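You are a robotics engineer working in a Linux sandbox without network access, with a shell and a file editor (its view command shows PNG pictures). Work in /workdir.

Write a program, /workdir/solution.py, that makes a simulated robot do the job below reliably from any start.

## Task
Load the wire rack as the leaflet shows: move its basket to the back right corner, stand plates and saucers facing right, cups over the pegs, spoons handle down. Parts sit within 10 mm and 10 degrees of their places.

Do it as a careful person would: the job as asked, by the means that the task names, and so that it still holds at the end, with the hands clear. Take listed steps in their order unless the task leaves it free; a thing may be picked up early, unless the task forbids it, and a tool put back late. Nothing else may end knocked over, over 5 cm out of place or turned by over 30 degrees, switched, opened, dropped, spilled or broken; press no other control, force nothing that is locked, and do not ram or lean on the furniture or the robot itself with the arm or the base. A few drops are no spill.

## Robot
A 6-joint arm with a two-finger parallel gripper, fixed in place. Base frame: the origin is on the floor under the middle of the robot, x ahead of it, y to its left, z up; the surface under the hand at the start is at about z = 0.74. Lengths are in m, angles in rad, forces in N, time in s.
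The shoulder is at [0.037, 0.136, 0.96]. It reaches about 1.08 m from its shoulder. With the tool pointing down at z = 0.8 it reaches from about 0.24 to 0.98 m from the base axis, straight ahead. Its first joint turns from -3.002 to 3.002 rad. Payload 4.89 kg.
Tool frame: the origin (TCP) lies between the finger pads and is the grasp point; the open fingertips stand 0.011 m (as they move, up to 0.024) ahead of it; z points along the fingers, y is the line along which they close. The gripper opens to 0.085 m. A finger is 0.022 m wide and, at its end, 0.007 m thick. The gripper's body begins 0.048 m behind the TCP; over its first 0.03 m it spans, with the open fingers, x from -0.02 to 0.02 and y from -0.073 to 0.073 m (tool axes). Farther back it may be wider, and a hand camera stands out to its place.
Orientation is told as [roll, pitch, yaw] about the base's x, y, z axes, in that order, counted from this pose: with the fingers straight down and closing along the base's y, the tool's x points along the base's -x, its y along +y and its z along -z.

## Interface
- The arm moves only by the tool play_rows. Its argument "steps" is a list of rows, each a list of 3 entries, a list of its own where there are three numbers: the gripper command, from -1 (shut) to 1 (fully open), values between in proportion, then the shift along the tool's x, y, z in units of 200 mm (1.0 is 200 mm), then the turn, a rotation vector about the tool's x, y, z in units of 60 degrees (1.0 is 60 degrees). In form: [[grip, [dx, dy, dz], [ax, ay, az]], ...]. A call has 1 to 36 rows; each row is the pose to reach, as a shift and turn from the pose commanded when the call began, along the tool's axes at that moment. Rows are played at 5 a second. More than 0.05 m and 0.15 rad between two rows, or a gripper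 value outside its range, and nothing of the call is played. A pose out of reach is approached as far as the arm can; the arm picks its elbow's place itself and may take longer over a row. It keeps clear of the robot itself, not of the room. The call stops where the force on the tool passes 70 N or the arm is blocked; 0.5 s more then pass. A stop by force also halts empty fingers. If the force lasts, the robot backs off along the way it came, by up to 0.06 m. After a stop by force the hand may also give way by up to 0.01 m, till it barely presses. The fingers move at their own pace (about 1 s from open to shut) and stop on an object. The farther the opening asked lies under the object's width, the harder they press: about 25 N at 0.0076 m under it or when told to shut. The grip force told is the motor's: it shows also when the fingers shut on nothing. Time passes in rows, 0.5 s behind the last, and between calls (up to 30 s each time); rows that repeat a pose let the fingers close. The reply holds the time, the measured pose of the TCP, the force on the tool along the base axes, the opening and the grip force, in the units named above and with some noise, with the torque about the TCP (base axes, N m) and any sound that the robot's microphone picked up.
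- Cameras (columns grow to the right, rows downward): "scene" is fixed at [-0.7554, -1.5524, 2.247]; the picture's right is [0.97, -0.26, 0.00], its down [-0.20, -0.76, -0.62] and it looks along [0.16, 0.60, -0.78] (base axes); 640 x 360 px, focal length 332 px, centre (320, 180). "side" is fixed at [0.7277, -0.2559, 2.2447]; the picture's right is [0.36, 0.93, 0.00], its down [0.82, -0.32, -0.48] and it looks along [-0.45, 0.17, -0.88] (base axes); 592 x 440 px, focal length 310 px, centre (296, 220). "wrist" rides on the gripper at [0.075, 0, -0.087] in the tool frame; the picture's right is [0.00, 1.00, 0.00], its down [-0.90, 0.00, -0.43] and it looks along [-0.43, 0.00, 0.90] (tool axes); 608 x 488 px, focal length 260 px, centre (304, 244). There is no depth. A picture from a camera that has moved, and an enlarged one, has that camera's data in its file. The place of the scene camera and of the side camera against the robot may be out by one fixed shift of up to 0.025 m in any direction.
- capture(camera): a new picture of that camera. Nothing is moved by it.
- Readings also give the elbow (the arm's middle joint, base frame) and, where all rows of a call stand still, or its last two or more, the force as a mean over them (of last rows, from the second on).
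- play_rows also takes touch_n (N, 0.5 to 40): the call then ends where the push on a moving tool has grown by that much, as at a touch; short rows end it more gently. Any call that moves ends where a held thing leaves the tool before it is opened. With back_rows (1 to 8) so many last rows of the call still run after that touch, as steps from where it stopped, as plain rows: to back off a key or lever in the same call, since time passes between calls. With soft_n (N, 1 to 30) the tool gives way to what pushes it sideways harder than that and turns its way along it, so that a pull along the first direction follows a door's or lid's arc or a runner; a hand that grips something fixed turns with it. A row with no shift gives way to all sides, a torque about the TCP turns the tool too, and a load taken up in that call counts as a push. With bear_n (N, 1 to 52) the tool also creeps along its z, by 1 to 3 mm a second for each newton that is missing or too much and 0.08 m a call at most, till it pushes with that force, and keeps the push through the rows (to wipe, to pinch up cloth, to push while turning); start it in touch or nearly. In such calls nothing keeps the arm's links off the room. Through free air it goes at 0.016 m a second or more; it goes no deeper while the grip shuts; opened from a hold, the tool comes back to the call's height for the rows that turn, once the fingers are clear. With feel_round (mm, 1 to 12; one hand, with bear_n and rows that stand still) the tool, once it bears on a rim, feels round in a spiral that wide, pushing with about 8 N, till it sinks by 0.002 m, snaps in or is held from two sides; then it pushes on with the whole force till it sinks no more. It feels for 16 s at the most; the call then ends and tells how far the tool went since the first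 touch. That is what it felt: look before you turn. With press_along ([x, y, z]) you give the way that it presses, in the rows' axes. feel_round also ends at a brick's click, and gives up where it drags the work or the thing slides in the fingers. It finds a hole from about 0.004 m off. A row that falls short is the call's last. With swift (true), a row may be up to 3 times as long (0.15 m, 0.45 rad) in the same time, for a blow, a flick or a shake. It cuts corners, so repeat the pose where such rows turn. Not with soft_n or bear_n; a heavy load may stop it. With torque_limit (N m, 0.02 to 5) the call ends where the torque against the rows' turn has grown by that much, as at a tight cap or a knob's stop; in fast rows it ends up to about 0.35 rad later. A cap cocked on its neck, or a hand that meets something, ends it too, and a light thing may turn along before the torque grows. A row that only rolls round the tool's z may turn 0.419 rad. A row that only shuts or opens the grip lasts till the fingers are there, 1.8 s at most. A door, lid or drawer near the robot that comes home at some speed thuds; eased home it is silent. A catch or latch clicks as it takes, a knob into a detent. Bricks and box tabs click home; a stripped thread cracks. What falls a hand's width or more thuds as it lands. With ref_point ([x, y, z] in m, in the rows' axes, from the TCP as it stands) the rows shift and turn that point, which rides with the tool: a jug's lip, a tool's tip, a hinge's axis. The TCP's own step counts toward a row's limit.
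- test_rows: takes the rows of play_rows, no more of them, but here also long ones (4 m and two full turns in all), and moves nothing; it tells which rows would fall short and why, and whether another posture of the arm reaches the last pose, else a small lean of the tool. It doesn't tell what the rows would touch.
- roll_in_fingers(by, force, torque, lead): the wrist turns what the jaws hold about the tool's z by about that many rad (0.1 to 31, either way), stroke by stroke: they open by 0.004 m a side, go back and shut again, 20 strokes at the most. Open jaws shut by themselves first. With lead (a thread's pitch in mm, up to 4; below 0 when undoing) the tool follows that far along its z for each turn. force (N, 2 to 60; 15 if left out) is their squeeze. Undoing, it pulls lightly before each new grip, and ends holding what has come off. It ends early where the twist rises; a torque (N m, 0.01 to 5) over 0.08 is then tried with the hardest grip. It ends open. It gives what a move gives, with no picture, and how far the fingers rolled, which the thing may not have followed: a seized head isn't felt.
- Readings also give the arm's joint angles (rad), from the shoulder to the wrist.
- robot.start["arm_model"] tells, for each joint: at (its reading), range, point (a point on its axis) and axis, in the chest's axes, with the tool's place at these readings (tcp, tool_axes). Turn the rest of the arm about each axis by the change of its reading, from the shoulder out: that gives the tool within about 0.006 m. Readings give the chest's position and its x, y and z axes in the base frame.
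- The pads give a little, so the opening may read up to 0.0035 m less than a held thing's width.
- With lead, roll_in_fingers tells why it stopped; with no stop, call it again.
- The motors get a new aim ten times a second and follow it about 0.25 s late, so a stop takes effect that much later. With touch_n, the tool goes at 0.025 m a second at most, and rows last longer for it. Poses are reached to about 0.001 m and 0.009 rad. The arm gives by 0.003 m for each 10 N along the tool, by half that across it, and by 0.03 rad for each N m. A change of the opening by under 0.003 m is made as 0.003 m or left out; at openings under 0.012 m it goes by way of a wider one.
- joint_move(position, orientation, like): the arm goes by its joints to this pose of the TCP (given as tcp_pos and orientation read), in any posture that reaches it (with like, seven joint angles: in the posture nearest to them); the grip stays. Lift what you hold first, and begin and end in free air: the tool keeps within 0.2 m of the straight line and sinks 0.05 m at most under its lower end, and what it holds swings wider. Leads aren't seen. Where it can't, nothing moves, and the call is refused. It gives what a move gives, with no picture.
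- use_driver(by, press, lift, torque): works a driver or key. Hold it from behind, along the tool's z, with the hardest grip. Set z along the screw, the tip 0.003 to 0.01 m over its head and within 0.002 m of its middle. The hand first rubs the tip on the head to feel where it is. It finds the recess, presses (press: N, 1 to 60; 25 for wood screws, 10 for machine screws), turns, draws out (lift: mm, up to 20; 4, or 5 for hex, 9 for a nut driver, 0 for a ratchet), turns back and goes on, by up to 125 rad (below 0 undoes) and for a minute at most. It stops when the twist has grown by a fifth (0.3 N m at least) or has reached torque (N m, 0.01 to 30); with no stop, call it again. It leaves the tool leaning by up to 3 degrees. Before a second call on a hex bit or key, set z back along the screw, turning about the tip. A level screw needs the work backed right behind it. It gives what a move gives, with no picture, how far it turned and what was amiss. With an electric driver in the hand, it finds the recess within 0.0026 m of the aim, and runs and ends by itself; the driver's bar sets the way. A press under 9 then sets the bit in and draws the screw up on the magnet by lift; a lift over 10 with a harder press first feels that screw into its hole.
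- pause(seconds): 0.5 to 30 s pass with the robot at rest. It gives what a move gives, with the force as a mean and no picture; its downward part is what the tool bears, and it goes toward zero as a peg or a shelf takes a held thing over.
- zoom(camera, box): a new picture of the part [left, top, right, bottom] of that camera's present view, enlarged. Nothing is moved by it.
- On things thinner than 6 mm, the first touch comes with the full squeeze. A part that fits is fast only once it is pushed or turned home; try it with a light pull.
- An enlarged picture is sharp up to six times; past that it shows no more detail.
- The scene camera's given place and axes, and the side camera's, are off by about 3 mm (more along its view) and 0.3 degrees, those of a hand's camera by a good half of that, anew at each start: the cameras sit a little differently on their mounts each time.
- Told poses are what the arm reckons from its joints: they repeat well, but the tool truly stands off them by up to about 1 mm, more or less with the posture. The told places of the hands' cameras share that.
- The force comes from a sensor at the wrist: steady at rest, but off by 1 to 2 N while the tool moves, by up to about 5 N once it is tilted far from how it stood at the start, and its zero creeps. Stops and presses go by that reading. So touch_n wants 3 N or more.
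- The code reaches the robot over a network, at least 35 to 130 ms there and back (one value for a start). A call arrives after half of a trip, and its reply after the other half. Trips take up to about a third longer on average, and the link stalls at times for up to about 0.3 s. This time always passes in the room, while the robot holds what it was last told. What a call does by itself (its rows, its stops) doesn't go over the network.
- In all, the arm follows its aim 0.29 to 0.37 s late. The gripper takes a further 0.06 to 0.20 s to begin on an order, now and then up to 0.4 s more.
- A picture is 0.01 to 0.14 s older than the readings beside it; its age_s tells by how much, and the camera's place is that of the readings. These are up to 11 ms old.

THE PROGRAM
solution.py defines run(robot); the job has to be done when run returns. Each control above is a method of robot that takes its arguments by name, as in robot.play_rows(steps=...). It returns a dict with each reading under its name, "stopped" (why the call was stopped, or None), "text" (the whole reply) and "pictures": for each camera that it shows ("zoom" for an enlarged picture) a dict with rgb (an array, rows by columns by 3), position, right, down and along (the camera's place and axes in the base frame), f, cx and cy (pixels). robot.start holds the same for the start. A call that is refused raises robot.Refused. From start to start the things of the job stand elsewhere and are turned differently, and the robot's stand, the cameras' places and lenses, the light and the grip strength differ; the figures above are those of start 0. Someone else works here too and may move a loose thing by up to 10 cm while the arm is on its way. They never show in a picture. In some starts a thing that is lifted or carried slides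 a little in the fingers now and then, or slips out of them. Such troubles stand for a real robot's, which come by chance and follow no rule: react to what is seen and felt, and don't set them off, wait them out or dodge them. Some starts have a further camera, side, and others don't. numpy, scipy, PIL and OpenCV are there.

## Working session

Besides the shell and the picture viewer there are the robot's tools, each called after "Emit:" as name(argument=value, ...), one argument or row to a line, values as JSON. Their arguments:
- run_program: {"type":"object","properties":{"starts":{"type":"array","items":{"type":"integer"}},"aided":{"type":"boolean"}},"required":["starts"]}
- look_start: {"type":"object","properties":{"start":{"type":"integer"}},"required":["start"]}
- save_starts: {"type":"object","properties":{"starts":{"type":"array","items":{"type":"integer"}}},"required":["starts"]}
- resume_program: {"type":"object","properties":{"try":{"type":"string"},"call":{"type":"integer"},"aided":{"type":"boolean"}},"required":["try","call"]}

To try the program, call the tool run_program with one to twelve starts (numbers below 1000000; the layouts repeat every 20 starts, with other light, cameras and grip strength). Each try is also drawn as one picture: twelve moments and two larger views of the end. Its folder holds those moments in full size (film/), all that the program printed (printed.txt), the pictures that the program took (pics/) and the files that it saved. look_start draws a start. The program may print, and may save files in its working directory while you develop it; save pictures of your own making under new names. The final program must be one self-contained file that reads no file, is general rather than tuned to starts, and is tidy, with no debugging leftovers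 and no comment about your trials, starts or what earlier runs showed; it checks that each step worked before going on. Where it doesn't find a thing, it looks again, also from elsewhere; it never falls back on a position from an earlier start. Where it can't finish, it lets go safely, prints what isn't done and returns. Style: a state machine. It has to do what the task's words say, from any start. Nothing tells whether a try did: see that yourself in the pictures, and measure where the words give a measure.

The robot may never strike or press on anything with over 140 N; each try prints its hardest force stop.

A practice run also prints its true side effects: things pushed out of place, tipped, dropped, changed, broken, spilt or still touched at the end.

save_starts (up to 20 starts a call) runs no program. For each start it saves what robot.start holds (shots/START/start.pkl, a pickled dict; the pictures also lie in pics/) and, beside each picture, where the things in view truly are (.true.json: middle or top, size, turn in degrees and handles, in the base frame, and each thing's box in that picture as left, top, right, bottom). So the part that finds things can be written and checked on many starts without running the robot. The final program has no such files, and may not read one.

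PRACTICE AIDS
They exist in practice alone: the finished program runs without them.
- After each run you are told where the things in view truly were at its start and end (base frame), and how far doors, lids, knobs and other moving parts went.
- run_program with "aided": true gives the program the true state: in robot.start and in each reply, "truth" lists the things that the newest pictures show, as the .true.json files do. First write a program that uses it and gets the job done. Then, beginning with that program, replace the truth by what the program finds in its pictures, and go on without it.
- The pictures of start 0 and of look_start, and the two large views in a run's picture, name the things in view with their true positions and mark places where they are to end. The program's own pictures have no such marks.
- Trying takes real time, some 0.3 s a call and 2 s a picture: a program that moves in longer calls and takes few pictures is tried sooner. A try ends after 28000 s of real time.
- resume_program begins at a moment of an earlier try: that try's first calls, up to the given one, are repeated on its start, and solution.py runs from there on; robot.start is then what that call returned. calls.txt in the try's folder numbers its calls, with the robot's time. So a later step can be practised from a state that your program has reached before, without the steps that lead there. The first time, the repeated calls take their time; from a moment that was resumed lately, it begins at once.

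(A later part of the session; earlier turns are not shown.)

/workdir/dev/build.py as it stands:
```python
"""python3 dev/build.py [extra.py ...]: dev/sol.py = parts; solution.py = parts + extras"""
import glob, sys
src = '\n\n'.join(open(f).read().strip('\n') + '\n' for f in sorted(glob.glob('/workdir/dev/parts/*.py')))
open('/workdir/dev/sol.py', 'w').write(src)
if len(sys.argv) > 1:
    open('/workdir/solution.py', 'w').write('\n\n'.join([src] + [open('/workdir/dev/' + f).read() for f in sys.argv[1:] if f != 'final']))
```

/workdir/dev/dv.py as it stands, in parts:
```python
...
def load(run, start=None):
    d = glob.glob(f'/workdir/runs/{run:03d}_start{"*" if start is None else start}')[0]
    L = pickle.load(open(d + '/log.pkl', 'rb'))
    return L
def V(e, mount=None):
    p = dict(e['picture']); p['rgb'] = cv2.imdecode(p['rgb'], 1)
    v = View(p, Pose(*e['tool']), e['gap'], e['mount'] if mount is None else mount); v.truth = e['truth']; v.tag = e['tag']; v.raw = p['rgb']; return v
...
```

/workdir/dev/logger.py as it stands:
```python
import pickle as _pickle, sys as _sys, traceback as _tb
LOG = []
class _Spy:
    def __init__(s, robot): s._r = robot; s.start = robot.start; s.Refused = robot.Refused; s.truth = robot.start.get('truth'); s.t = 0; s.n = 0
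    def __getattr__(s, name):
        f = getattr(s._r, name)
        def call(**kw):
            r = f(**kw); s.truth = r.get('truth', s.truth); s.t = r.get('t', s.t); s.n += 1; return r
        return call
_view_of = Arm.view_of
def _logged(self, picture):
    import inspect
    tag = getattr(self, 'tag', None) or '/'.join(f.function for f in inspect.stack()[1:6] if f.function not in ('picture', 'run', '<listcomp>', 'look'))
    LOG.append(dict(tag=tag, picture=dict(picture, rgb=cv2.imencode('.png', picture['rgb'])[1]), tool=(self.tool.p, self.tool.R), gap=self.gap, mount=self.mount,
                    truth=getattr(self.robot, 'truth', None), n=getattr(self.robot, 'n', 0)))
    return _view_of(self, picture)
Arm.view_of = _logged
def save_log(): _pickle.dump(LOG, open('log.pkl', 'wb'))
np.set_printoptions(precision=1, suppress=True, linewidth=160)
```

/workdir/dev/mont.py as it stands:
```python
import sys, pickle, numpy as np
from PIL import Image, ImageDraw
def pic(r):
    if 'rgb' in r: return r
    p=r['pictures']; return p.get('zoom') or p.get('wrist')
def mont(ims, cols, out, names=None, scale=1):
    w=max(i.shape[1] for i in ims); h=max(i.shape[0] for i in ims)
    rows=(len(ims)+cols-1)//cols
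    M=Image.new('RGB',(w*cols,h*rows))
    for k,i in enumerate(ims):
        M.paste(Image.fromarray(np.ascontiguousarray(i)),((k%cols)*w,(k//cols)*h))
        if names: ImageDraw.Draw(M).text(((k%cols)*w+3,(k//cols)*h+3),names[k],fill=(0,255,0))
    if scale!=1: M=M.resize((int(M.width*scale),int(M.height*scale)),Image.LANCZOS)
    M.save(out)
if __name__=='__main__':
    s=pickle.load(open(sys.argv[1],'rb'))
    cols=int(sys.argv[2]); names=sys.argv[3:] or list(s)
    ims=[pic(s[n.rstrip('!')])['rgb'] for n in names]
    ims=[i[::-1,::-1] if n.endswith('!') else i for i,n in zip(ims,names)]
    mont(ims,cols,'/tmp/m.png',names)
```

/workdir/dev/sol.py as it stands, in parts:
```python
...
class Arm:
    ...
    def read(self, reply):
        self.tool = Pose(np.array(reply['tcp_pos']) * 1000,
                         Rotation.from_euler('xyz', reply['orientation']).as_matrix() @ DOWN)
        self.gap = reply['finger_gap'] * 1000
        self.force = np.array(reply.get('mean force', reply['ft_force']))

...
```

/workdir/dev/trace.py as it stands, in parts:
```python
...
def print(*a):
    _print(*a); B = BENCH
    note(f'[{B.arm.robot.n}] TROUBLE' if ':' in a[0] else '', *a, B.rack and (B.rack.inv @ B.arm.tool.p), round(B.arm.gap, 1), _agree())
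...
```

Emit:
run_program(
  starts=[100,101,102,103,104,105,106,107,108,109],
)

```text
start 100: the program ran to its end; ended at 1065 s after 662 calls; force stops 0; side effects: none; picture: runs/026_start100/film.png
truly, at the start (base frame, m): slotted basket middle [0.53, 0.242, 0.844], turned -90.0 degrees; tea plate middle [0.558, 0.446, 0.845], turned -90.0 degrees; tea plate middle [0.558, 0.584, 0.845], turned -90.0 degrees; tea plate middle [0.558, 0.481, 0.845], turned -90.0 degrees; small saucer middle [0.558, 0.409, 0.835], turned -90.0 degrees; small saucer middle [0.558, 0.547, 0.835], turned -90.0 degrees; demitasse cup middle [0.618, -0.08, 0.792], turned -90.0 degrees; coffee spoon middle [0.502, -0.052, 0.773], turned 0.0 degrees; demitasse cup middle [0.618, -0.18, 0.792], turned -90.0 degrees; coffee spoon middle [0.502, -0.105, 0.773], turned 0.0 degrees; demitasse cup middle [0.706, -0.08, 0.792], turned -90.0 degrees; coffee spoon middle [0.502, -0.158, 0.773], turned 0.0 degrees; demitasse cup middle [0.706, -0.18, 0.792], turned -90.0 degrees; coffee spoon middle [0.502, -0.211, 0.773], turned 0.0 degrees; small wire rack middle [0.585, 0.185, 0.814], turned -90.0 degrees; rack kit board middle [0.588, 0.185, 0.796], turned -90.0 degrees
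truly, at the end (base frame, m): slotted basket middle [0.688, 0.1, 0.844], turned -90.0 degrees; tea plate middle [0.53, 0.331, 0.859], turned -92.0 degrees; tea plate middle [0.53, 0.269, 0.86], turned -83.0 degrees; tea plate middle [0.53, 0.3, 0.86], turned -89.0 degrees; small saucer middle [0.53, 0.235, 0.848], turned -96.0 degrees; small saucer middle [0.53, 0.173, 0.848], turned -93.0 degrees; small saucer middle [0.53, 0.204, 0.849], turned -94.0 degrees; demitasse cup middle [0.672, 0.31, 0.812], turned 0.0 degrees; coffee spoon middle [0.692, 0.166, 0.852], turned 1.0 degrees; demitasse cup middle [0.592, 0.058, 0.812], turned -30.0 degrees; coffee spoon middle [0.693, 0.034, 0.852], turned 1.0 degrees; demitasse cup middle [0.674, 0.22, 0.812], turned 45.0 degrees; coffee spoon middle [0.692, 0.129, 0.852], turned 0.0 degrees; demitasse cup middle [0.502, 0.059, 0.812], turned -45.0 degrees; coffee spoon middle [0.693, 0.072, 0.852], turned 0.0 degrees; small wire rack middle [0.585, 0.185, 0.814], turned -90.0 degrees
cup 2: it is no longer where it was seen
The rack is loaded.

start 101: the program ran to its end; ended at 1127 s after 766 calls; force stops 0; side effects: none; picture: runs/026_start101/film.png
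truly, at the start (base frame, m): slotted basket middle [0.53, 0.142, 0.844], turned -90.0 degrees; tea plate middle [0.558, 0.346, 0.845], turned -90.0 degrees; tea plate middle [0.558, 0.484, 0.845], turned -90.0 degrees; tea plate middle [0.558, 0.381, 0.845], turned -90.0 degrees; small saucer middle [0.558, 0.309, 0.835], turned -90.0 degrees; small saucer middle [0.558, 0.447, 0.835], turned -90.0 degrees; small saucer middle [0.558, 0.412, 0.835], turned -90.0 degrees; demitasse cup middle [0.618, -0.18, 0.792], turned -90.0 degrees; coffee spoon middle [0.502, -0.152, 0.773], turned 0.0 degrees; demitasse cup middle [0.618, -0.28, 0.792], turned -90.0 degrees; coffee spoon middle [0.502, -0.205, 0.773], turned 0.0 degrees; demitasse cup middle [0.706, -0.18, 0.792], turned -90.0 degrees; coffee spoon middle [0.502, -0.258, 0.773], turned 0.0 degrees; demitasse cup middle [0.706, -0.28, 0.792], turned -90.0 degrees; coffee spoon middle [0.502, -0.311, 0.773], turned 0.0 degrees; small wire rack middle [0.585, 0.085, 0.814], turned -90.0 degrees
truly, at the end (base frame, m): slotted basket middle [0.689, 0.0, 0.844], turned -91.0 degrees; tea plate middle [0.53, 0.231, 0.86], turned -91.0 degrees; tea plate middle [0.53, 0.168, 0.859], turned -94.0 degrees; tea plate middle [0.53, 0.199, 0.859], turned -90.0 degrees; small saucer middle [0.53, 0.135, 0.848], turned -98.0 degrees; small saucer middle [0.53, 0.074, 0.849], turned -92.0 degrees; small saucer middle [0.53, 0.105, 0.849], turned -92.0 degrees; demitasse cup middle [0.675, 0.213, 0.812], turned -180.0 degrees; coffee spoon middle [0.694, 0.068, 0.852], turned 0.0 degrees; demitasse cup middle [0.593, -0.042, 0.812], turned -30.0 degrees; coffee spoon middle [0.693, -0.064, 0.852], turned -1.0 degrees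; demitasse cup middle [0.672, 0.121, 0.812], turned -90.0 degrees; coffee spoon middle [0.694, 0.03, 0.852], turned -2.0 degrees; demitasse cup middle [0.503, -0.041, 0.812], turned -46.0 degrees; coffee spoon middle [0.693, -0.027, 0.852], turned 1.0 degrees; small wire rack middle [0.585, 0.085, 0.814], turned -90.0 degrees
The rack is loaded.

start 102: the program ran to its end; ended at 1025 s after 652 calls; force stops 0; side effects: none; picture: runs/026_start102/film.png
truly, at the start (base frame, m): slotted basket middle [0.63, 0.092, 0.844], turned -90.0 degrees; tea plate middle [0.658, 0.296, 0.845], turned -90.0 degrees; tea plate middle [0.658, 0.434, 0.845], turned -90.0 degrees; tea plate middle [0.658, 0.331, 0.845], turned -90.0 degrees; small saucer middle [0.658, 0.259, 0.835], turned -90.0 degrees; small saucer middle [0.658, 0.397, 0.835], turned -90.0 degrees; small saucer middle [0.658, 0.362, 0.835], turned -90.0 degrees; demitasse cup middle [0.718, -0.23, 0.792], turned -90.0 degrees; coffee spoon middle [0.602, -0.202, 0.773], turned 0.0 degrees; demitasse cup middle [0.718, -0.33, 0.792], turned -90.0 degrees; coffee spoon middle [0.602, -0.255, 0.773], turned 0.0 degrees; demitasse cup middle [0.806, -0.23, 0.792], turned -90.0 degrees; coffee spoon middle [0.602, -0.308, 0.773], turned 0.0 degrees; demitasse cup middle [0.806, -0.33, 0.792], turned -90.0 degrees; coffee spoon middle [0.602, -0.361, 0.773], turned 0.0 degrees; small wire rack middle [0.685, 0.035, 0.814], turned -90.0 degrees
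truly, at the end (base frame, m): slotted basket middle [0.789, -0.051, 0.844], turned -90.0 degrees; tea plate middle [0.63, 0.181, 0.859], turned -87.0 degrees; tea plate middle [0.63, 0.119, 0.859], turned -88.0 degrees; tea plate middle [0.63, 0.15, 0.86], turned -87.0 degrees; small saucer middle [0.63, 0.085, 0.849], turned -98.0 degrees; small saucer middle [0.63, 0.024, 0.849], turned -96.0 degrees; small saucer middle [0.63, 0.055, 0.849], turned -86.0 degrees; demitasse cup middle [0.772, 0.161, 0.812], turned -47.0 degrees; coffee spoon middle [0.793, 0.014, 0.852], turned 1.0 degrees; demitasse cup middle [0.692, -0.09, 0.812], turned -180.0 degrees; coffee spoon middle [0.793, -0.117, 0.852], turned -1.0 degrees; demitasse cup middle [0.772, 0.073, 0.812], turned -135.0 degrees; coffee spoon middle [0.793, -0.023, 0.852], turned -1.0 degrees; demitasse cup middle [0.604, -0.091, 0.812], turned 136.0 degrees; coffee spoon middle [0.793, -0.083, 0.852], turned -23.0 degrees; small wire rack middle [0.685, 0.035, 0.814], turned -90.0 degrees
The rack is loaded.

start 103: the program ran to its end; ended at 1076 s after 652 calls; force stops 0; side effects: none; picture: runs/026_start103/film.png
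truly, at the start (base frame, m): slotted basket middle [0.53, 0.292, 0.844], turned -90.0 degrees; tea plate middle [0.558, 0.496, 0.845], turned -90.0 degrees; tea plate middle [0.558, 0.634, 0.845], turned -90.0 degrees; tea plate middle [0.558, 0.531, 0.845], turned -90.0 degrees; small saucer middle [0.558, 0.459, 0.835], turned -90.0 degrees; small saucer middle [0.558, 0.597, 0.835], turned -90.0 degrees; small saucer middle [0.558, 0.562, 0.835], turned -90.0 degrees; demitasse cup middle [0.618, -0.03, 0.792], turned -90.0 degrees; coffee spoon middle [0.502, -0.002, 0.773], turned 0.0 degrees; demitasse cup middle [0.618, -0.13, 0.792], turned -90.0 degrees; coffee spoon middle [0.501, -0.055, 0.773], turned 0.0 degrees; demitasse cup middle [0.706, -0.03, 0.792], turned -90.0 degrees; coffee spoon middle [0.501, -0.108, 0.773], turned 0.0 degrees; demitasse cup middle [0.706, -0.13, 0.792], turned -90.0 degrees; coffee spoon middle [0.501, -0.161, 0.773], turned 0.0 degrees
truly, at the end (base frame, m): slotted basket middle [0.689, 0.151, 0.844], turned -89.0 degrees; tea plate middle [0.53, 0.38, 0.859], turned -92.0 degrees; tea plate middle [0.53, 0.318, 0.859], turned -88.0 degrees; tea plate middle [0.53, 0.349, 0.859], turned -88.0 degrees; small saucer middle [0.53, 0.286, 0.849], turned -95.0 degrees; small saucer middle [0.53, 0.223, 0.849], turned -92.0 degrees; small saucer middle [0.53, 0.255, 0.849], turned -89.0 degrees; demitasse cup middle [0.673, 0.361, 0.812], turned -46.0 degrees; coffee spoon middle [0.693, 0.218, 0.852], turned 2.0 degrees; demitasse cup middle [0.593, 0.108, 0.812], turned -16.0 degrees; coffee spoon middle [0.695, 0.085, 0.852], turned 1.0 degrees; demitasse cup middle [0.673, 0.271, 0.812], turned -105.0 degrees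; coffee spoon middle [0.693, 0.18, 0.852], turned 1.0 degrees; demitasse cup middle [0.503, 0.108, 0.812], turned -45.0 degrees; coffee spoon middle [0.694, 0.122, 0.852], turned 2.0 degrees; small wire rack middle [0.585, 0.235, 0.814], turned -90.0 degrees
The rack is loaded.

start 104: the program ran to its end; ended at 1439 s after 919 calls; force stops 0; side effects: none; picture: runs/026_start104/film.png
truly, at the start (base frame, m): slotted basket middle [0.53, 0.192, 0.844], turned -90.0 degrees; tea plate middle [0.558, 0.396, 0.845], turned -90.0 degrees; tea plate middle [0.558, 0.534, 0.845], turned -90.0 degrees; tea plate middle [0.558, 0.431, 0.845], turned -90.0 degrees; small saucer middle [0.558, 0.359, 0.835], turned -90.0 degrees; small saucer middle [0.558, 0.497, 0.835], turned -90.0 degrees; small saucer middle [0.558, 0.462, 0.835], turned -90.0 degrees; demitasse cup middle [0.618, -0.13, 0.792], turned -90.0 degrees; coffee spoon middle [0.502, -0.102, 0.773], turned 0.0 degrees; demitasse cup middle [0.618, -0.23, 0.792], turned -90.0 degrees; coffee spoon middle [0.501, -0.155, 0.773], turned 0.0 degrees; demitasse cup middle [0.706, -0.13, 0.792], turned -90.0 degrees; coffee spoon middle [0.501, -0.208, 0.773], turned 0.0 degrees; demitasse cup middle [0.706, -0.23, 0.792], turned -90.0 degrees; coffee spoon middle [0.501, -0.261, 0.773], turned 0.0 degrees; small wire rack middle [0.585, 0.135, 0.814], turned -90.0 degrees
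truly, at the end (base frame, m): slotted basket middle [0.689, 0.049, 0.844], turned -90.0 degrees; tea plate middle [0.53, 0.28, 0.859], turned -89.0 degrees; tea plate middle [0.53, 0.219, 0.859], turned -82.0 degrees; tea plate middle [0.53, 0.249, 0.859], turned -84.0 degrees; small saucer middle [0.53, 0.185, 0.849], turned -92.0 degrees; small saucer middle [0.53, 0.123, 0.849], turned -91.0 degrees; small saucer middle [0.53, 0.155, 0.849], turned -90.0 degrees; demitasse cup middle [0.673, 0.261, 0.812], turned 0.0 degrees; coffee spoon middle [0.693, 0.115, 0.852], turned 1.0 degrees; demitasse cup middle [0.593, 0.008, 0.812], turned -30.0 degrees; coffee spoon middle [0.694, -0.018, 0.852], turned 1.0 degrees; demitasse cup middle [0.673, 0.171, 0.812], turned 90.0 degrees; coffee spoon middle [0.693, 0.077, 0.852], turned 1.0 degrees; demitasse cup middle [0.503, 0.008, 0.812], turned -45.0 degrees; coffee spoon middle [0.694, 0.02, 0.852], turned -1.0 degrees; small wire rack middle [0.585, 0.135, 0.814], turned -90.0 degrees
The rack is loaded.

start 105: the program ran to its end; ended at 1047 s after 648 calls; force stops 0; side effects: none; picture: runs/026_start105/film.png
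truly, at the start (base frame, m): slotted basket middle [0.63, 0.092, 0.844], turned -90.0 degrees; tea plate middle [0.658, 0.296, 0.845], turned -90.0 degrees; tea plate middle [0.658, 0.434, 0.845], turned -90.0 degrees; tea plate middle [0.658, 0.331, 0.845], turned -90.0 degrees; small saucer middle [0.658, 0.259, 0.835], turned -90.0 degrees; small saucer middle [0.658, 0.397, 0.835], turned -90.0 degrees; small saucer middle [0.658, 0.362, 0.835], turned -90.0 degrees; demitasse cup middle [0.718, -0.23, 0.792], turned -90.0 degrees; coffee spoon middle [0.602, -0.202, 0.773], turned 0.0 degrees; demitasse cup middle [0.718, -0.33, 0.792], turned -90.0 degrees; coffee spoon middle [0.601, -0.255, 0.773], turned 0.0 degrees; demitasse cup middle [0.806, -0.23, 0.792], turned -90.0 degrees; coffee spoon middle [0.601, -0.308, 0.773], turned 0.0 degrees; demitasse cup middle [0.806, -0.33, 0.792], turned -90.0 degrees; coffee spoon middle [0.601, -0.361, 0.773], turned 0.0 degrees; small wire rack middle [0.685, 0.035, 0.814], turned -90.0 degrees
truly, at the end (base frame, m): slotted basket middle [0.79, -0.051, 0.844], turned -90.0 degrees; tea plate middle [0.63, 0.18, 0.859], turned -88.0 degrees; tea plate middle [0.63, 0.119, 0.86], turned -89.0 degrees; tea plate middle [0.63, 0.15, 0.86], turned -93.0 degrees; small saucer middle [0.63, 0.085, 0.849], turned -92.0 degrees; small saucer middle [0.63, 0.024, 0.849], turned -90.0 degrees; small saucer middle [0.63, 0.055, 0.849], turned -88.0 degrees; demitasse cup middle [0.773, 0.16, 0.812], turned 0.0 degrees; coffee spoon middle [0.794, 0.017, 0.852], turned 0.0 degrees; demitasse cup middle [0.693, -0.093, 0.812], turned -30.0 degrees; coffee spoon middle [0.794, -0.116, 0.852], turned 0.0 degrees;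 demitasse cup middle [0.773, 0.071, 0.812], turned -105.0 degrees; coffee spoon middle [0.794, -0.02, 0.852], turned -1.0 degrees; demitasse cup middle [0.604, -0.091, 0.812], turned 135.0 degrees; coffee spoon middle [0.794, -0.077, 0.852], turned 2.0 degrees; small wire rack middle [0.685, 0.035, 0.814], turned -90.0 degrees
The rack is loaded.

start 106: the program ran to its end; ended at 1027 s after 674 calls; force stops 0; side effects: none; picture: runs/026_start106/film.png
truly, at the start (base frame, m): slotted basket middle [0.239, 0.44, 0.844], turned -45.0 degrees; tea plate middle [0.115, 0.604, 0.845], turned -45.0 degrees; tea plate middle [0.017, 0.701, 0.845], turned -45.0 degrees; tea plate middle [0.09, 0.628, 0.845], turned -45.0 degrees; small saucer middle [0.141, 0.577, 0.835], turned -45.0 degrees; small saucer middle [0.043, 0.675, 0.835], turned -45.0 degrees; small saucer middle [0.068, 0.651, 0.835], turned -45.0 degrees; demitasse cup middle [0.529, 0.274, 0.792], turned -45.0 degrees; coffee spoon middle [0.427, 0.212, 0.773], turned 45.0 degrees; demitasse cup middle [0.6, 0.204, 0.792], turned -45.0 degrees; coffee spoon middle [0.464, 0.174, 0.773], turned 45.0 degrees; demitasse cup middle [0.591, 0.337, 0.792], turned -45.0 degrees; coffee spoon middle [0.502, 0.137, 0.773], turned 45.0 degrees; demitasse cup middle [0.662, 0.266, 0.792], turned -45.0 degrees; coffee spoon middle [0.539, 0.099, 0.773], turned 45.0 degrees; small wire rack middle [0.318, 0.439, 0.814], turned -45.0 degrees
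truly, at the end (base frame, m): slotted basket middle [0.453, 0.452, 0.844], turned -45.0 degrees; tea plate middle [0.177, 0.502, 0.859], turned -44.0 degrees; tea plate middle [0.22, 0.459, 0.859], turned -46.0 degrees; tea plate middle [0.198, 0.48, 0.859], turned -42.0 degrees; small saucer middle [0.244, 0.435, 0.849], turned -54.0 degrees; small saucer middle [0.288, 0.391, 0.849], turned -43.0 degrees; small saucer middle [0.266, 0.413, 0.849], turned -49.0 degrees; demitasse cup middle [0.292, 0.589, 0.812], turned 45.0 degrees; coffee spoon middle [0.41, 0.502, 0.852], turned 45.0 degrees; demitasse cup middle [0.414, 0.354, 0.812], turned 15.0 degrees; coffee spoon middle [0.504, 0.407, 0.852], turned 44.0 degrees; demitasse cup middle [0.356, 0.525, 0.812], turned -90.0 degrees; coffee spoon middle [0.438, 0.473, 0.852], turned 44.0 degrees; demitasse cup middle [0.35, 0.289, 0.812], turned -1.0 degrees; coffee spoon middle [0.476, 0.434, 0.852], turned 47.0 degrees; small wire rack middle [0.318, 0.439, 0.814], turned -45.0 degrees
The rack is loaded.

start 107: the program ran to its end; ended at 1030 s after 652 calls; force stops 0; side effects: none; picture: runs/026_start107/film.png
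truly, at the start (base frame, m): slotted basket middle [0.58, 0.142, 0.844], turned -90.0 degrees; tea plate middle [0.608, 0.346, 0.845], turned -90.0 degrees; tea plate middle [0.608, 0.484, 0.845], turned -90.0 degrees; tea plate middle [0.608, 0.381, 0.845], turned -90.0 degrees; small saucer middle [0.608, 0.309, 0.835], turned -90.0 degrees; small saucer middle [0.608, 0.447, 0.835], turned -90.0 degrees; small saucer middle [0.608, 0.412, 0.835], turned -90.0 degrees; demitasse cup middle [0.668, -0.18, 0.792], turned -90.0 degrees; coffee spoon middle [0.552, -0.152, 0.773], turned 0.0 degrees; demitasse cup middle [0.668, -0.28, 0.792], turned -90.0 degrees; coffee spoon middle [0.552, -0.205, 0.773], turned 0.0 degrees; demitasse cup middle [0.756, -0.18, 0.792], turned -90.0 degrees; coffee spoon middle [0.552, -0.258, 0.773], turned 0.0 degrees; demitasse cup middle [0.756, -0.28, 0.792], turned -90.0 degrees; coffee spoon middle [0.552, -0.311, 0.773], turned 0.0 degrees; small wire rack middle [0.635, 0.085, 0.814], turned -90.0 degrees
truly, at the end (base frame, m): slotted basket middle [0.739, 0.001, 0.844], turned -90.0 degrees; tea plate middle [0.58, 0.231, 0.86], turned -87.0 degrees; tea plate middle [0.58, 0.169, 0.859], turned -88.0 degrees; tea plate middle [0.58, 0.2, 0.859], turned -87.0 degrees; small saucer middle [0.58, 0.135, 0.849], turned -95.0 degrees; small saucer middle [0.58, 0.074, 0.849], turned -88.0 degrees; small saucer middle [0.58, 0.105, 0.849], turned -94.0 degrees; demitasse cup middle [0.724, 0.212, 0.812], turned 135.0 degrees; coffee spoon middle [0.743, 0.066, 0.852], turned 0.0 degrees; demitasse cup middle [0.644, -0.038, 0.812], turned -179.0 degrees; coffee spoon middle [0.744, -0.066, 0.852], turned 2.0 degrees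; demitasse cup middle [0.724, 0.121, 0.812], turned -105.0 degrees; coffee spoon middle [0.744, 0.028, 0.852], turned 0.0 degrees; demitasse cup middle [0.553, -0.041, 0.812], turned -45.0 degrees; coffee spoon middle [0.744, -0.029, 0.852], turned 1.0 degrees; small wire rack middle [0.635, 0.085, 0.814], turned -90.0 degrees
The rack is loaded.

start 108: the program ran to its end; ended at 1192 s after 780 calls; force stops 0; side effects: none; picture: runs/026_start108/film.png
truly, at the start (base frame, m): slotted basket middle [0.53, 0.192, 0.844], turned -90.0 degrees; tea plate middle [0.558, 0.396, 0.845], turned -90.0 degrees; tea plate middle [0.558, 0.534, 0.845], turned -90.0 degrees; tea plate middle [0.558, 0.431, 0.845], turned -90.0 degrees; small saucer middle [0.558, 0.359, 0.835], turned -90.0 degrees; small saucer middle [0.558, 0.497, 0.835], turned -90.0 degrees; small saucer middle [0.558, 0.462, 0.835], turned -90.0 degrees; demitasse cup middle [0.618, -0.13, 0.792], turned -90.0 degrees; coffee spoon middle [0.502, -0.102, 0.773], turned 0.0 degrees; demitasse cup middle [0.618, -0.23, 0.792], turned -90.0 degrees; coffee spoon middle [0.501, -0.155, 0.773], turned 0.0 degrees; demitasse cup middle [0.706, -0.13, 0.792], turned -90.0 degrees; coffee spoon middle [0.501, -0.208, 0.773], turned 0.0 degrees; demitasse cup middle [0.706, -0.23, 0.792], turned -90.0 degrees; coffee spoon middle [0.501, -0.261, 0.773], turned 0.0 degrees; small wire rack middle [0.585, 0.135, 0.814], turned -90.0 degrees
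truly, at the end (base frame, m): slotted basket middle [0.69, 0.049, 0.844], turned -90.0 degrees; tea plate middle [0.53, 0.28, 0.859], turned -93.0 degrees; tea plate middle [0.53, 0.219, 0.859], turned -90.0 degrees; tea plate middle [0.53, 0.249, 0.859], turned -88.0 degrees; small saucer middle [0.53, 0.185, 0.849], turned -96.0 degrees; small saucer middle [0.53, 0.123, 0.849], turned -89.0 degrees; small saucer middle [0.53, 0.155, 0.849], turned -89.0 degrees; demitasse cup middle [0.672, 0.26, 0.812], turned -45.0 degrees; coffee spoon middle [0.694, 0.115, 0.852], turned 0.0 degrees; demitasse cup middle [0.593, 0.008, 0.812], turned -15.0 degrees; coffee spoon middle [0.694, -0.015, 0.852], turned 2.0 degrees; demitasse cup middle [0.673, 0.171, 0.812], turned -90.0 degrees; coffee spoon middle [0.694, 0.078, 0.852], turned 2.0 degrees; demitasse cup middle [0.502, 0.008, 0.812], turned -44.0 degrees; coffee spoon middle [0.694, 0.02, 0.852], turned 1.0 degrees; small wire rack middle [0.585, 0.135, 0.814], turned -90.0 degrees
cup 4: it slipped out of the fingers
spoon 3: it slipped out of the fingers
The rack is loaded.

start 109: the program ran to its end; ended at 1018 s after 655 calls; force stops 0; side effects: none; picture: runs/026_start109/film.png
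truly, at the start (base frame, m): slotted basket middle [0.53, 0.242, 0.844], turned -90.0 degrees; tea plate middle [0.558, 0.446, 0.845], turned -90.0 degrees; tea plate middle [0.558, 0.584, 0.845], turned -90.0 degrees; tea plate middle [0.558, 0.481, 0.845], turned -90.0 degrees; small saucer middle [0.558, 0.409, 0.835], turned -90.0 degrees; small saucer middle [0.558, 0.547, 0.835], turned -90.0 degrees; small saucer middle [0.558, 0.512, 0.835], turned -90.0 degrees; demitasse cup middle [0.618, -0.08, 0.792], turned -90.0 degrees; coffee spoon middle [0.502, -0.052, 0.773], turned 0.0 degrees; demitasse cup middle [0.618, -0.18, 0.792], turned -90.0 degrees; coffee spoon middle [0.501, -0.105, 0.773], turned 0.0 degrees; demitasse cup middle [0.706, -0.08, 0.792], turned -90.0 degrees; coffee spoon middle [0.501, -0.158, 0.773], turned 0.0 degrees; demitasse cup middle [0.706, -0.18, 0.792], turned -90.0 degrees; coffee spoon middle [0.501, -0.211, 0.773], turned 0.0 degrees; small wire rack middle [0.585, 0.185, 0.814], turned -90.0 degrees
truly, at the end (base frame, m): slotted basket middle [0.69, 0.1, 0.844], turned -90.0 degrees; tea plate middle [0.53, 0.331, 0.86], turned -92.0 degrees; tea plate middle [0.53, 0.268, 0.859], turned -85.0 degrees; tea plate middle [0.53, 0.299, 0.859], turned -88.0 degrees; small saucer middle [0.53, 0.235, 0.848], turned -98.0 degrees; small saucer middle [0.53, 0.173, 0.849], turned -95.0 degrees; small saucer middle [0.53, 0.204, 0.849], turned -95.0 degrees; demitasse cup middle [0.671, 0.311, 0.812], turned -45.0 degrees; coffee spoon middle [0.694, 0.165, 0.852], turned 2.0 degrees; demitasse cup middle [0.593, 0.061, 0.812], turned -180.0 degrees; coffee spoon middle [0.694, 0.031, 0.852], turned 1.0 degrees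; demitasse cup middle [0.673, 0.22, 0.812], turned 90.0 degrees; coffee spoon middle [0.694, 0.127, 0.852], turned -1.0 degrees; demitasse cup middle [0.501, 0.058, 0.812], turned -46.0 degrees; coffee spoon middle [0.694, 0.07, 0.852], turned 2.0 degrees; small wire rack middle [0.585, 0.185, 0.814], turned -90.0 degrees
The rack is loaded.
```

```bash
cd /workdir; ls runs/026_start104 runs/026_start104/film; head -5 runs/026_start104/calls.txt | cut -c1-300; wc -l runs/026_start104/calls.txt; ls runs/026_start104/pics | wc -l; ls runs/026_start104/pics | tail -5
```

```text
runs/026_start104:
calls.txt
film
film.png
pics
printed.txt
solution.py

runs/026_start104/film:
00_0s.png
01_40s.png
02_92s.png
03_139s.png
04_229s.png
05_325s.png
06_497s.png
07_684s.png
08_847s.png
09_994s.png
10_1228s.png
11_1439s.png
1 1.2 s play_rows
2 3.6 s play_rows
3 3.7 s capture
4 9.6 s play_rows
5 9.8 s capture
919 runs/026_start104/calls.txt
548
975_zoom.png
977_zoom.json
977_zoom.png
979_zoom.json
979_zoom.png
```

View /workdir/runs/026_start104/film.png

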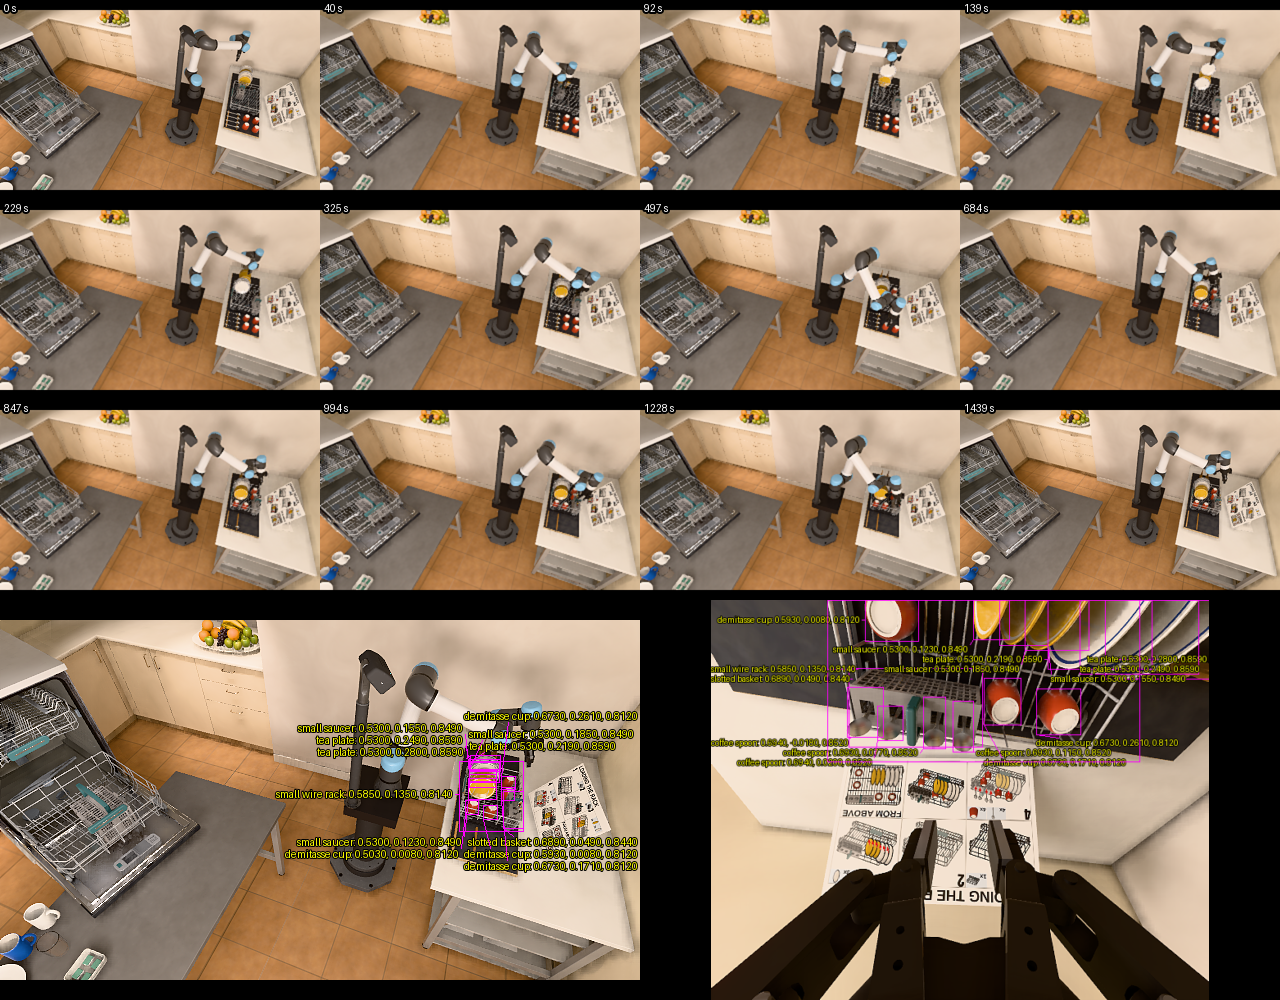

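```bash
cd /workdir; cp solution.py dev/final_v4.py; python3 dev/build.py logger.py trace.py
```

```text
(no output)
```

Emit:
run_program(
  starts=[104,101],
  aided=true,
)

```text
start 104: the program ran to its end; ended at 1102 s after 658 calls; force stops 0; side effects: none; picture: runs/027_start104/film.png
truly, at the start (base frame, m): slotted basket middle [0.53, 0.192, 0.844], turned -90.0 degrees; tea plate middle [0.558, 0.396, 0.845], turned -90.0 degrees; tea plate middle [0.558, 0.534, 0.845], turned -90.0 degrees; tea plate middle [0.558, 0.431, 0.845], turned -90.0 degrees; small saucer middle [0.558, 0.359, 0.835], turned -90.0 degrees; small saucer middle [0.558, 0.497, 0.835], turned -90.0 degrees; small saucer middle [0.558, 0.462, 0.835], turned -90.0 degrees; demitasse cup middle [0.618, -0.13, 0.792], turned -90.0 degrees; coffee spoon middle [0.502, -0.102, 0.773], turned 0.0 degrees; demitasse cup middle [0.618, -0.23, 0.792], turned -90.0 degrees; coffee spoon middle [0.501, -0.155, 0.773], turned 0.0 degrees; demitasse cup middle [0.706, -0.13, 0.792], turned -90.0 degrees; coffee spoon middle [0.501, -0.208, 0.773], turned 0.0 degrees; demitasse cup middle [0.706, -0.23, 0.792], turned -90.0 degrees; coffee spoon middle [0.501, -0.261, 0.773], turned 0.0 degrees; small wire rack middle [0.585, 0.135, 0.814], turned -90.0 degrees
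truly, at the end (base frame, m): slotted basket middle [0.69, 0.049, 0.844], turned -90.0 degrees; tea plate middle [0.53, 0.281, 0.859], turned -89.0 degrees; tea plate middle [0.53, 0.219, 0.86], turned -89.0 degrees; tea plate middle [0.53, 0.249, 0.859], turned -84.0 degrees; small saucer middle [0.53, 0.185, 0.849], turned -97.0 degrees; small saucer middle [0.53, 0.123, 0.849], turned -90.0 degrees; small saucer middle [0.53, 0.154, 0.849], turned -95.0 degrees; demitasse cup middle [0.673, 0.261, 0.812], turned 1.0 degrees; coffee spoon middle [0.695, 0.115, 0.852], turned 1.0 degrees; demitasse cup middle [0.593, 0.007, 0.812], turned -30.0 degrees; coffee spoon middle [0.694, -0.019, 0.852], turned -1.0 degrees; demitasse cup middle [0.673, 0.171, 0.812], turned -90.0 degrees; coffee spoon middle [0.694, 0.079, 0.852], turned -1.0 degrees; demitasse cup middle [0.502, 0.008, 0.812], turned -44.0 degrees; coffee spoon middle [0.694, 0.02, 0.852], turned -1.0 degrees; small wire rack middle [0.585, 0.135, 0.814], turned -90.0 degrees
cup 1: it is no longer where it was seen
The rack is loaded.

start 101: the program ran to its end; ended at 1066 s after 716 calls; force stops 0; side effects: none; picture: runs/027_start101/film.png
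truly, at the start (base frame, m): slotted basket middle [0.53, 0.142, 0.844], turned -90.0 degrees; tea plate middle [0.558, 0.346, 0.845], turned -90.0 degrees; tea plate middle [0.558, 0.484, 0.845], turned -90.0 degrees; tea plate middle [0.558, 0.381, 0.845], turned -90.0 degrees; small saucer middle [0.558, 0.309, 0.835], turned -90.0 degrees; small saucer middle [0.558, 0.447, 0.835], turned -90.0 degrees; small saucer middle [0.558, 0.412, 0.835], turned -90.0 degrees; demitasse cup middle [0.618, -0.18, 0.792], turned -90.0 degrees; coffee spoon middle [0.502, -0.152, 0.773], turned 0.0 degrees; demitasse cup middle [0.618, -0.28, 0.792], turned -90.0 degrees; coffee spoon middle [0.502, -0.205, 0.773], turned 0.0 degrees; demitasse cup middle [0.706, -0.18, 0.792], turned -90.0 degrees; coffee spoon middle [0.502, -0.258, 0.773], turned 0.0 degrees; demitasse cup middle [0.706, -0.28, 0.792], turned -90.0 degrees; coffee spoon middle [0.502, -0.311, 0.773], turned 0.0 degrees; small wire rack middle [0.585, 0.085, 0.814], turned -90.0 degrees
truly, at the end (base frame, m): slotted basket middle [0.689, 0.001, 0.844], turned -91.0 degrees; tea plate middle [0.53, 0.23, 0.859], turned -90.0 degrees; tea plate middle [0.53, 0.168, 0.859], turned -89.0 degrees; tea plate middle [0.53, 0.2, 0.86], turned -89.0 degrees; small saucer middle [0.53, 0.136, 0.849], turned -99.0 degrees; small saucer middle [0.53, 0.073, 0.849], turned -94.0 degrees; small saucer middle [0.53, 0.105, 0.849], turned -93.0 degrees; demitasse cup middle [0.672, 0.211, 0.812], turned 0.0 degrees; coffee spoon middle [0.479, -0.146, 0.772], turned 13.0 degrees; demitasse cup middle [0.593, -0.04, 0.812], turned -180.0 degrees; coffee spoon middle [0.502, -0.205, 0.773], turned 0.0 degrees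; demitasse cup middle [0.674, 0.121, 0.812], turned 90.0 degrees; coffee spoon middle [0.502, -0.258, 0.773], turned 0.0 degrees; demitasse cup middle [0.503, -0.041, 0.812], turned -45.0 degrees; coffee spoon middle [0.502, -0.311, 0.773], turned 0.0 degrees; small wire rack middle [0.585, 0.085, 0.814], turned -90.0 degrees
spoon 1: it slipped out of the fingers
spoon 1: it slipped out of the fingers
spoon 1: there is no room for the hand
spoon 1: there is no room for the hand
spoon 1: there is no room for the hand
spoon 1: there is no room for the hand
spoon 1: there is no room for the hand
spoon 1: there is no room for the hand
spoon 4: there is no room for the hand
spoon 4: there is no room for the hand
spoon 4: there is no room for the hand
spoon 4: there is no room for the hand
spoon 4: there is no room for the hand
spoon 4: there is no room for the hand
spoon 4: there is no room for the hand
spoon 4: there is no room for the hand
spoon 2: there is no room for the hand
spoon 2: there is no room for the hand
spoon 2: there is no room for the hand
spoon 2: there is no room for the hand
spoon 2: there is no room for the hand
spoon 2: there is no room for the hand
spoon 2: there is no room for the hand
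spoon 2: there is no room for the hand
spoon 3: there is no room for the hand
spoon 3: there is no room for the hand
spoon 3: there is no room for the hand
spoon 3: there is no room for the hand
spoon 3: there is no room for the hand
spoon 3: there is no room for the hand
spoon 3: there is no room for the hand
spoon 3: there is no room for the hand
Not done: spoon 1, spoon 4, spoon 2, spoon 3
```

```bash
cd /workdir; grep -n "spoon" runs/027_start101/log.txt | head -30 | cut -c1-220; grep -v "^      \[" runs/027_start101/log.txt | sed -n '/spoon 1 find/,$p' | head -30 | cut -c1-200; cat dev/dv.py
```

```text
91:[361] spoon 1 find 4 [ -86.3 -236.4   11.6] y0 | T[ -85 -237   10] y0 t0 [0.99, 1.0, 1.0, 1.0]
93:[371] TROUBLE spoon 1: it slipped out of the fingers [ -66.6 -241.7   70.1] 0.0 []
97:[382] spoon 1 find 4 [ -92.  -234.8   11.6] y-2 | T[ -90 -235   10] y-2 t0 [0.98, 1.0, 1.0, 1.0]
99:[393] TROUBLE spoon 1: it slipped out of the fingers [ -72.6 -240.8   88.8] 0.0 []
103:[404] spoon 1 find 4 [-109.4 -230.4    9.3] y12 | T[-108 -232    9] y13 t3 [0.94, 1.0, 1.0, 1.0, 0.36, 0.3]
104:[404] TROUBLE spoon 1: there is no room for the hand [ -44.3 -360.5  203.6] 17.8 []
108:[413] spoon 1 find 4 [-109.2 -230.5    9.7] y12 | T[-108 -232    9] y13 t3 [0.93, 1.0, 0.99, 0.99, 0.36]
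109:[413] TROUBLE spoon 1: there is no room for the hand [ -44.9 -360.   202.7] 17.8 []
113:[422] spoon 1 find 4 [-109.2 -230.4    9.4] y12 | T[-108 -232    9] y13 t3 [0.92, 1.0, 1.0, 1.0, 0.36]
114:[422] TROUBLE spoon 1: there is no room for the hand [ -44.7 -360.5  203.3] 17.8 []
118:[431] spoon 1 find 4 [-109.2 -230.     8.9] y12 | T[-108 -231    9] y13 t3 [0.96, 1.0, 1.0, 1.0, 0.37]
119:[431] TROUBLE spoon 1: there is no room for the hand [ -43.9 -360.6  203. ] 17.8 []
123:[440] spoon 1 find 4 [-109.7 -230.3    9.3] y12 | T[-108 -232    9] y13 t3 [0.96, 1.0, 1.0, 1.0, 0.39]
124:[440] TROUBLE spoon 1: there is no room for the hand [ -44.5 -360.7  204. ] 17.8 []
128:[449] spoon 1 find 4 [-109.2 -230.1    8.9] y12 | T[-108 -231    9] y13 t3 [0.93, 1.0, 0.99, 1.0, 0.38]
129:[449] TROUBLE spoon 1: there is no room for the hand [ -43.8 -360.3  203.4] 17.8 []
133:[458] spoon 4 find 4 [-109.2 -230.1    9. ] y12 | T[-108 -231    9] y13 t3 [0.94, 1.0, 0.99, 1.0, 0.37]
134:[458] TROUBLE spoon 4: there is no room for the hand [ -44.7 -360.1  202.9] 17.8 []
138:[467] spoon 4 find 4 [-109.1 -230.4    9.5] y12 | T[-108 -232    9] y13 t3 [0.93, 1.0, 0.99, 1.0, 0.42]
139:[467] TROUBLE spoon 4: there is no room for the hand [ -44.  -360.3  203.7] 17.8 []
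143:[476] spoon 4 find 4 [-109.  -230.3    9. ] y12 | T[-107 -232    9] y13 t3 [1.0, 0.93, 0.99, 0.99, 0.33]
144:[476] TROUBLE spoon 4: there is no room for the hand [ -44.1 -360.   202.8] 17.8 []
148:[485] spoon 4 find 4 [-109.1 -230.3    9.2] y12 | T[-107 -231    9] y13 t3 [0.95, 1.0, 1.0, 0.99, 0.32]
149:[485] TROUBLE spoon 4: there is no room for the hand [ -44.1 -360.1  202.6] 17.8 []
153:[494] spoon 4 find 4 [-109.4 -230.3    9.5] y12 | T[-108 -232    9] y13 t3 [0.93, 1.0, 1.0, 1.0, 0.37]
154:[494] TROUBLE spoon 4: there is no room for the hand [ -44.8 -360.7  203.7] 17.8 []
158:[503] spoon 4 find 4 [-109.1 -230.3    9.2] y12 | T[-108 -232    9] y13 t3 [1.0, 0.98, 1.0, 1.0, 0.38]
159:[503] TROUBLE spoon 4: there is no room for the hand [ -44.3 -360.8  202.8] 17.8 []
163:[512] spoon 4 find 4 [-109.1 -229.8    8.5] y12 | T[-108 -231    9] y13 t3 [0.95, 0.99, 0.98, 0.99, 0.36]
164:[512] TROUBLE spoon 4: there is no room for the hand [ -44.4 -360.6  202.7] 17.8 []
[361] spoon 1 find 4 [ -86.3 -236.4   11.6] y0 | T[ -85 -237   10] y0 t0 [0.99, 1.0, 1.0, 1.0]
  [369] took 7.3 yaw6 [ -86.2 -236.7   11.6] y0 | T[ -85 -236   10] y0 t0 [0.95]
[371] TROUBLE spoon 1: it slipped out of the fingers [ -66.6 -241.7   70.1] 0.0 []
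  rack [586.7  85.1 762.8] -0.08 [0.45]
[377] basket exam GOOD [101.5 -84.1  82. ] y-0.6 t0.0 | T[102 -84  81] y-91 t0 [0.45, 0.93, 0.92]
[382] spoon 1 find 4 [ -92.  -234.8   11.6] y-2 | T[ -90 -235   10] y-2 t0 [0.98, 1.0, 1.0, 1.0]
  [390] took 7.3 yaw4 [ -92.  -235.1   11.6] y-2 | T[ -91 -235   10] y-2 t1 [0.93]
[393] TROUBLE spoon 1: it slipped out of the fingers [ -72.6 -240.8   88.8] 0.0 []
  rack [586.9  85.5 762.8] -0.06 [0.43]
[399] basket exam GOOD [101.5 -84.2  82.1] y-0.6 t0.0 | T[102 -84  81] y-91 t0 [0.43, 0.94, 0.93]
[404] spoon 1 find 4 [-109.4 -230.4    9.3] y12 | T[-108 -232    9] y13 t3 [0.94, 1.0, 1.0, 1.0, 0.36, 0.3]
[404] TROUBLE spoon 1: there is no room for the hand [ -44.3 -360.5  203.6] 17.8 []
  rack [586.8  85.6 762.8] -0.03 [0.42]
[408] basket exam GOOD [101.4 -84.2  82.1] y-0.6 t0.0 | T[102 -85  81] y-91 t0 [0.42, 0.96, 0.96]
[413] spoon 1 find 4 [-109.2 -230.5    9.7] y12 | T[-108 -232    9] y13 t3 [0.93, 1.0, 0.99, 0.99, 0.36]
[413] TROUBLE spoon 1: there is no room for the hand [ -44.9 -360.   202.7] 17.8 []
  rack [586.9  85.5 762.8] -0.06 [0.43]
[417] basket exam GOOD [101.5 -84.2  82.1] y-0.6 t0.0 | T[102 -84  81] y-91 t0 [0.43, 0.91, 0.91]
[422] spoon 1 find 4 [-109.2 -230.4    9.4] y12 | T[-108 -232    9] y13 t3 [0.92, 1.0, 1.0, 1.0, 0.36]
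[422] TROUBLE spoon 1: there is no room for the hand [ -44.7 -360.5  203.3] 17.8 []
  rack [586.6  85.3 762.8] 0.0 [0.42]
[426] basket exam GOOD [101.6 -84.3  82.1] y-0.7 t0.0 | T[102 -84  81] y-91 t0 [0.42, 0.94, 0.95]
[431] spoon 1 find 4 [-109.2 -230.     8.9] y12 | T[-108 -231    9] y13 t3 [0.96, 1.0, 1.0, 1.0, 0.37]
[431] TROUBLE spoon 1: there is no room for the hand [ -43.9 -360.6  203. ] 17.8 []
  rack [587.   85.6 762.8] 0.01 [0.43]
[435] basket exam GOOD [101.2 -84.2  82.1] y-0.7 t0.0 | T[102 -85  81] y-91 t0 [0.43, 0.95, 0.95]
[440] spoon 1 find 4 [-109.7 -230.3    9.3] y12 | T[-108 -232    9] y13 t3 [0.96, 1.0, 1.0, 1.0, 0.39]
[440] TROUBLE spoon 1: there is no room for the hand [ -44.5 -360.7  204. ] 17.8 []
  rack [586.9  85.3 762.8] -0.04 [0.42]
[444] basket exam GOOD [101.4 -84.1  82.1] y-0.6 t0.0 | T[102 -84  81] y-91 t0 [0.42, 0.94, 0.93]
import sys, os, pickle, glob, time, json
sys.path.insert(0,'/workdir/dev')
os.system('python3 /workdir/dev/build.py')
from sol import *
from mont import mont, pic
np.set_printoptions(precision=1, suppress=True, linewidth=160)
def view_of(r, mount=np.zeros(6)):
    tool = Pose(np.array(r['tcp_pos'])*1000, Rotation.from_euler('xyz', r['orientation']).as_matrix() @ DOWN)
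    v = View(pic(r), tool, r['finger_gap']*1000, mount); v.truth = r.get('truth'); return v
def draw(v, items, colours=((255,0,0),(0,255,0),(0,128,255),(255,0,255))):
    im = v.rgb.clip(0,255).astype(np.uint8).copy()
    for k, X in enumerate(items):
        for (u, w), s in zip(v.project(X)[0], v.sees(X)):
            if s: im[int(w):int(w)+1, max(int(u)-1,0):int(u)+2] = colours[k%4]; im[max(int(w)-1,0):int(w)+2, int(u)] = colours[k%4]
    return im
def true(truth, name): return [dict(t, c=np.array(t['centre'])*1000) for t in truth if name in t['name']]
def load(run, start=None):
    d = glob.glob(f'/workdir/runs/{run:03d}_start{"*" if start is None else start}')[0]
    L = pickle.load(open(d + '/log.pkl', 'rb'))
    return L
def V(e, mount=None):
    p = dict(e['picture']); p['rgb'] = cv2.imdecode(p['rgb'], 1)
    v = View(p, Pose(*e['tool']), e['gap'], e['mount'] if mount is None else mount); v.truth = e['truth']; v.tag = e['tag']; v.raw = p['rgb']; return v
def views(L, tag): return [V(e) for e in L if e['tag'] == tag]
from scipy.optimize import least_squares
def tpose(e, name, near):
    c = true(e['truth'], name); return min(c, key=lambda t: np.linalg.norm(t['c'] - near)) if c else None
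def overlay(v, outline, pose): return draw(v, [pose @ m.points for m in outline(pose.inv @ v.camera.p)])
```

```bash
cd /workdir; cat > /tmp/a.py <<'EOF'
exec(open('/workdir/dev/dv.py').read())
L = load(27,101)
for i,e in enumerate(L):
    if 360<e['n']<410: print(i,e['n'],e['tag'],e.get('place'))
sel=[e for e in L if 400<e['n']<=404]
ims=[V(e).raw for e in sel]
cv2.imwrite('/tmp/m.png', np.hstack(ims)[...,::-1])
EOF
python3 /tmp/a.py; cat /tmp/room3.py
```

```text
90 361 _vo2/find/find spoon 1
91 365 _vo2/sight/seen/pick spoon 1
92 376 _vo2/examine/examine spoon 1
93 377 _vo2/follow_rack/g/examine spoon 1
94 379 _vo2/find/find spoon 1
95 382 _vo2/find/find spoon 1
96 386 _vo2/sight/seen/pick spoon 1
97 398 _vo2/examine/examine spoon 1
98 399 _vo2/follow_rack/g/examine spoon 1
99 401 _vo2/find/find spoon 1
100 404 _vo2/find/find spoon 1
101 407 _vo2/examine/examine spoon 1
102 408 _vo2/follow_rack/g/examine spoon 1
exec(open('/workdir/dev/dv.py').read())
class A: gap=12.5
rack=level((600,200,762),0)
b=Bench.__new__(Bench); b.arm=A(); b.rack=rack; b.loose={}; b.load=None
pl=b.places=leaflet(b)
for p in pl[:11]: p.thing=rack@p.where
pl[0].thing=pl[0].thing-rack.x*3
sp=pl[11].skill
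def stood(p,dy=0):
    g=sp.in_hole(p); return g.turned_about(g@SPOON.tip,turn(np.cross(EZ,g.z)*4.5))+g.z*1.6+EY*dy
yaws=[-16,-8,-4,0,4,8,12,16,24]
for k in range(11,15):
    place=pl[k]
    hole=sp.in_hole(place)@Pose(AT_LID); outward=np.sign((hole.p-place.holder.thing.p)@hole.y)
    pts=b.obstacles()
    for roll in ((0,-6,-12) if k==11 else (0,)):
        held=(Pose((8,0,0))@Pose(R=turn(EX*roll)@turn(EY*35)@DOWN)@Pose((0,0,-20))).inv
        print(place.label,'roll',roll,'yaws',yaws)
        for lift in (4,8):
          for tilt in (0,4,8,12,16):
            res=[]
            for yaw in yaws:
                spoon=hole@level((0,0,0),tilt*outward)@Pose(R=turn(EX*(180+yaw)))
                lowest=(spoon@held.inv@hand_corners(12.5)[:8])[:,2].min()
                tool=spoon@held.inv+spoon.x*(hole.p[2]+lift-lowest)
                res.append(min(clearance(tool+EZ*l,12.5,pts) for l in (0,20)))
            print('   ',lift,tilt,np.array(res))
    place.thing=stood(place)
```

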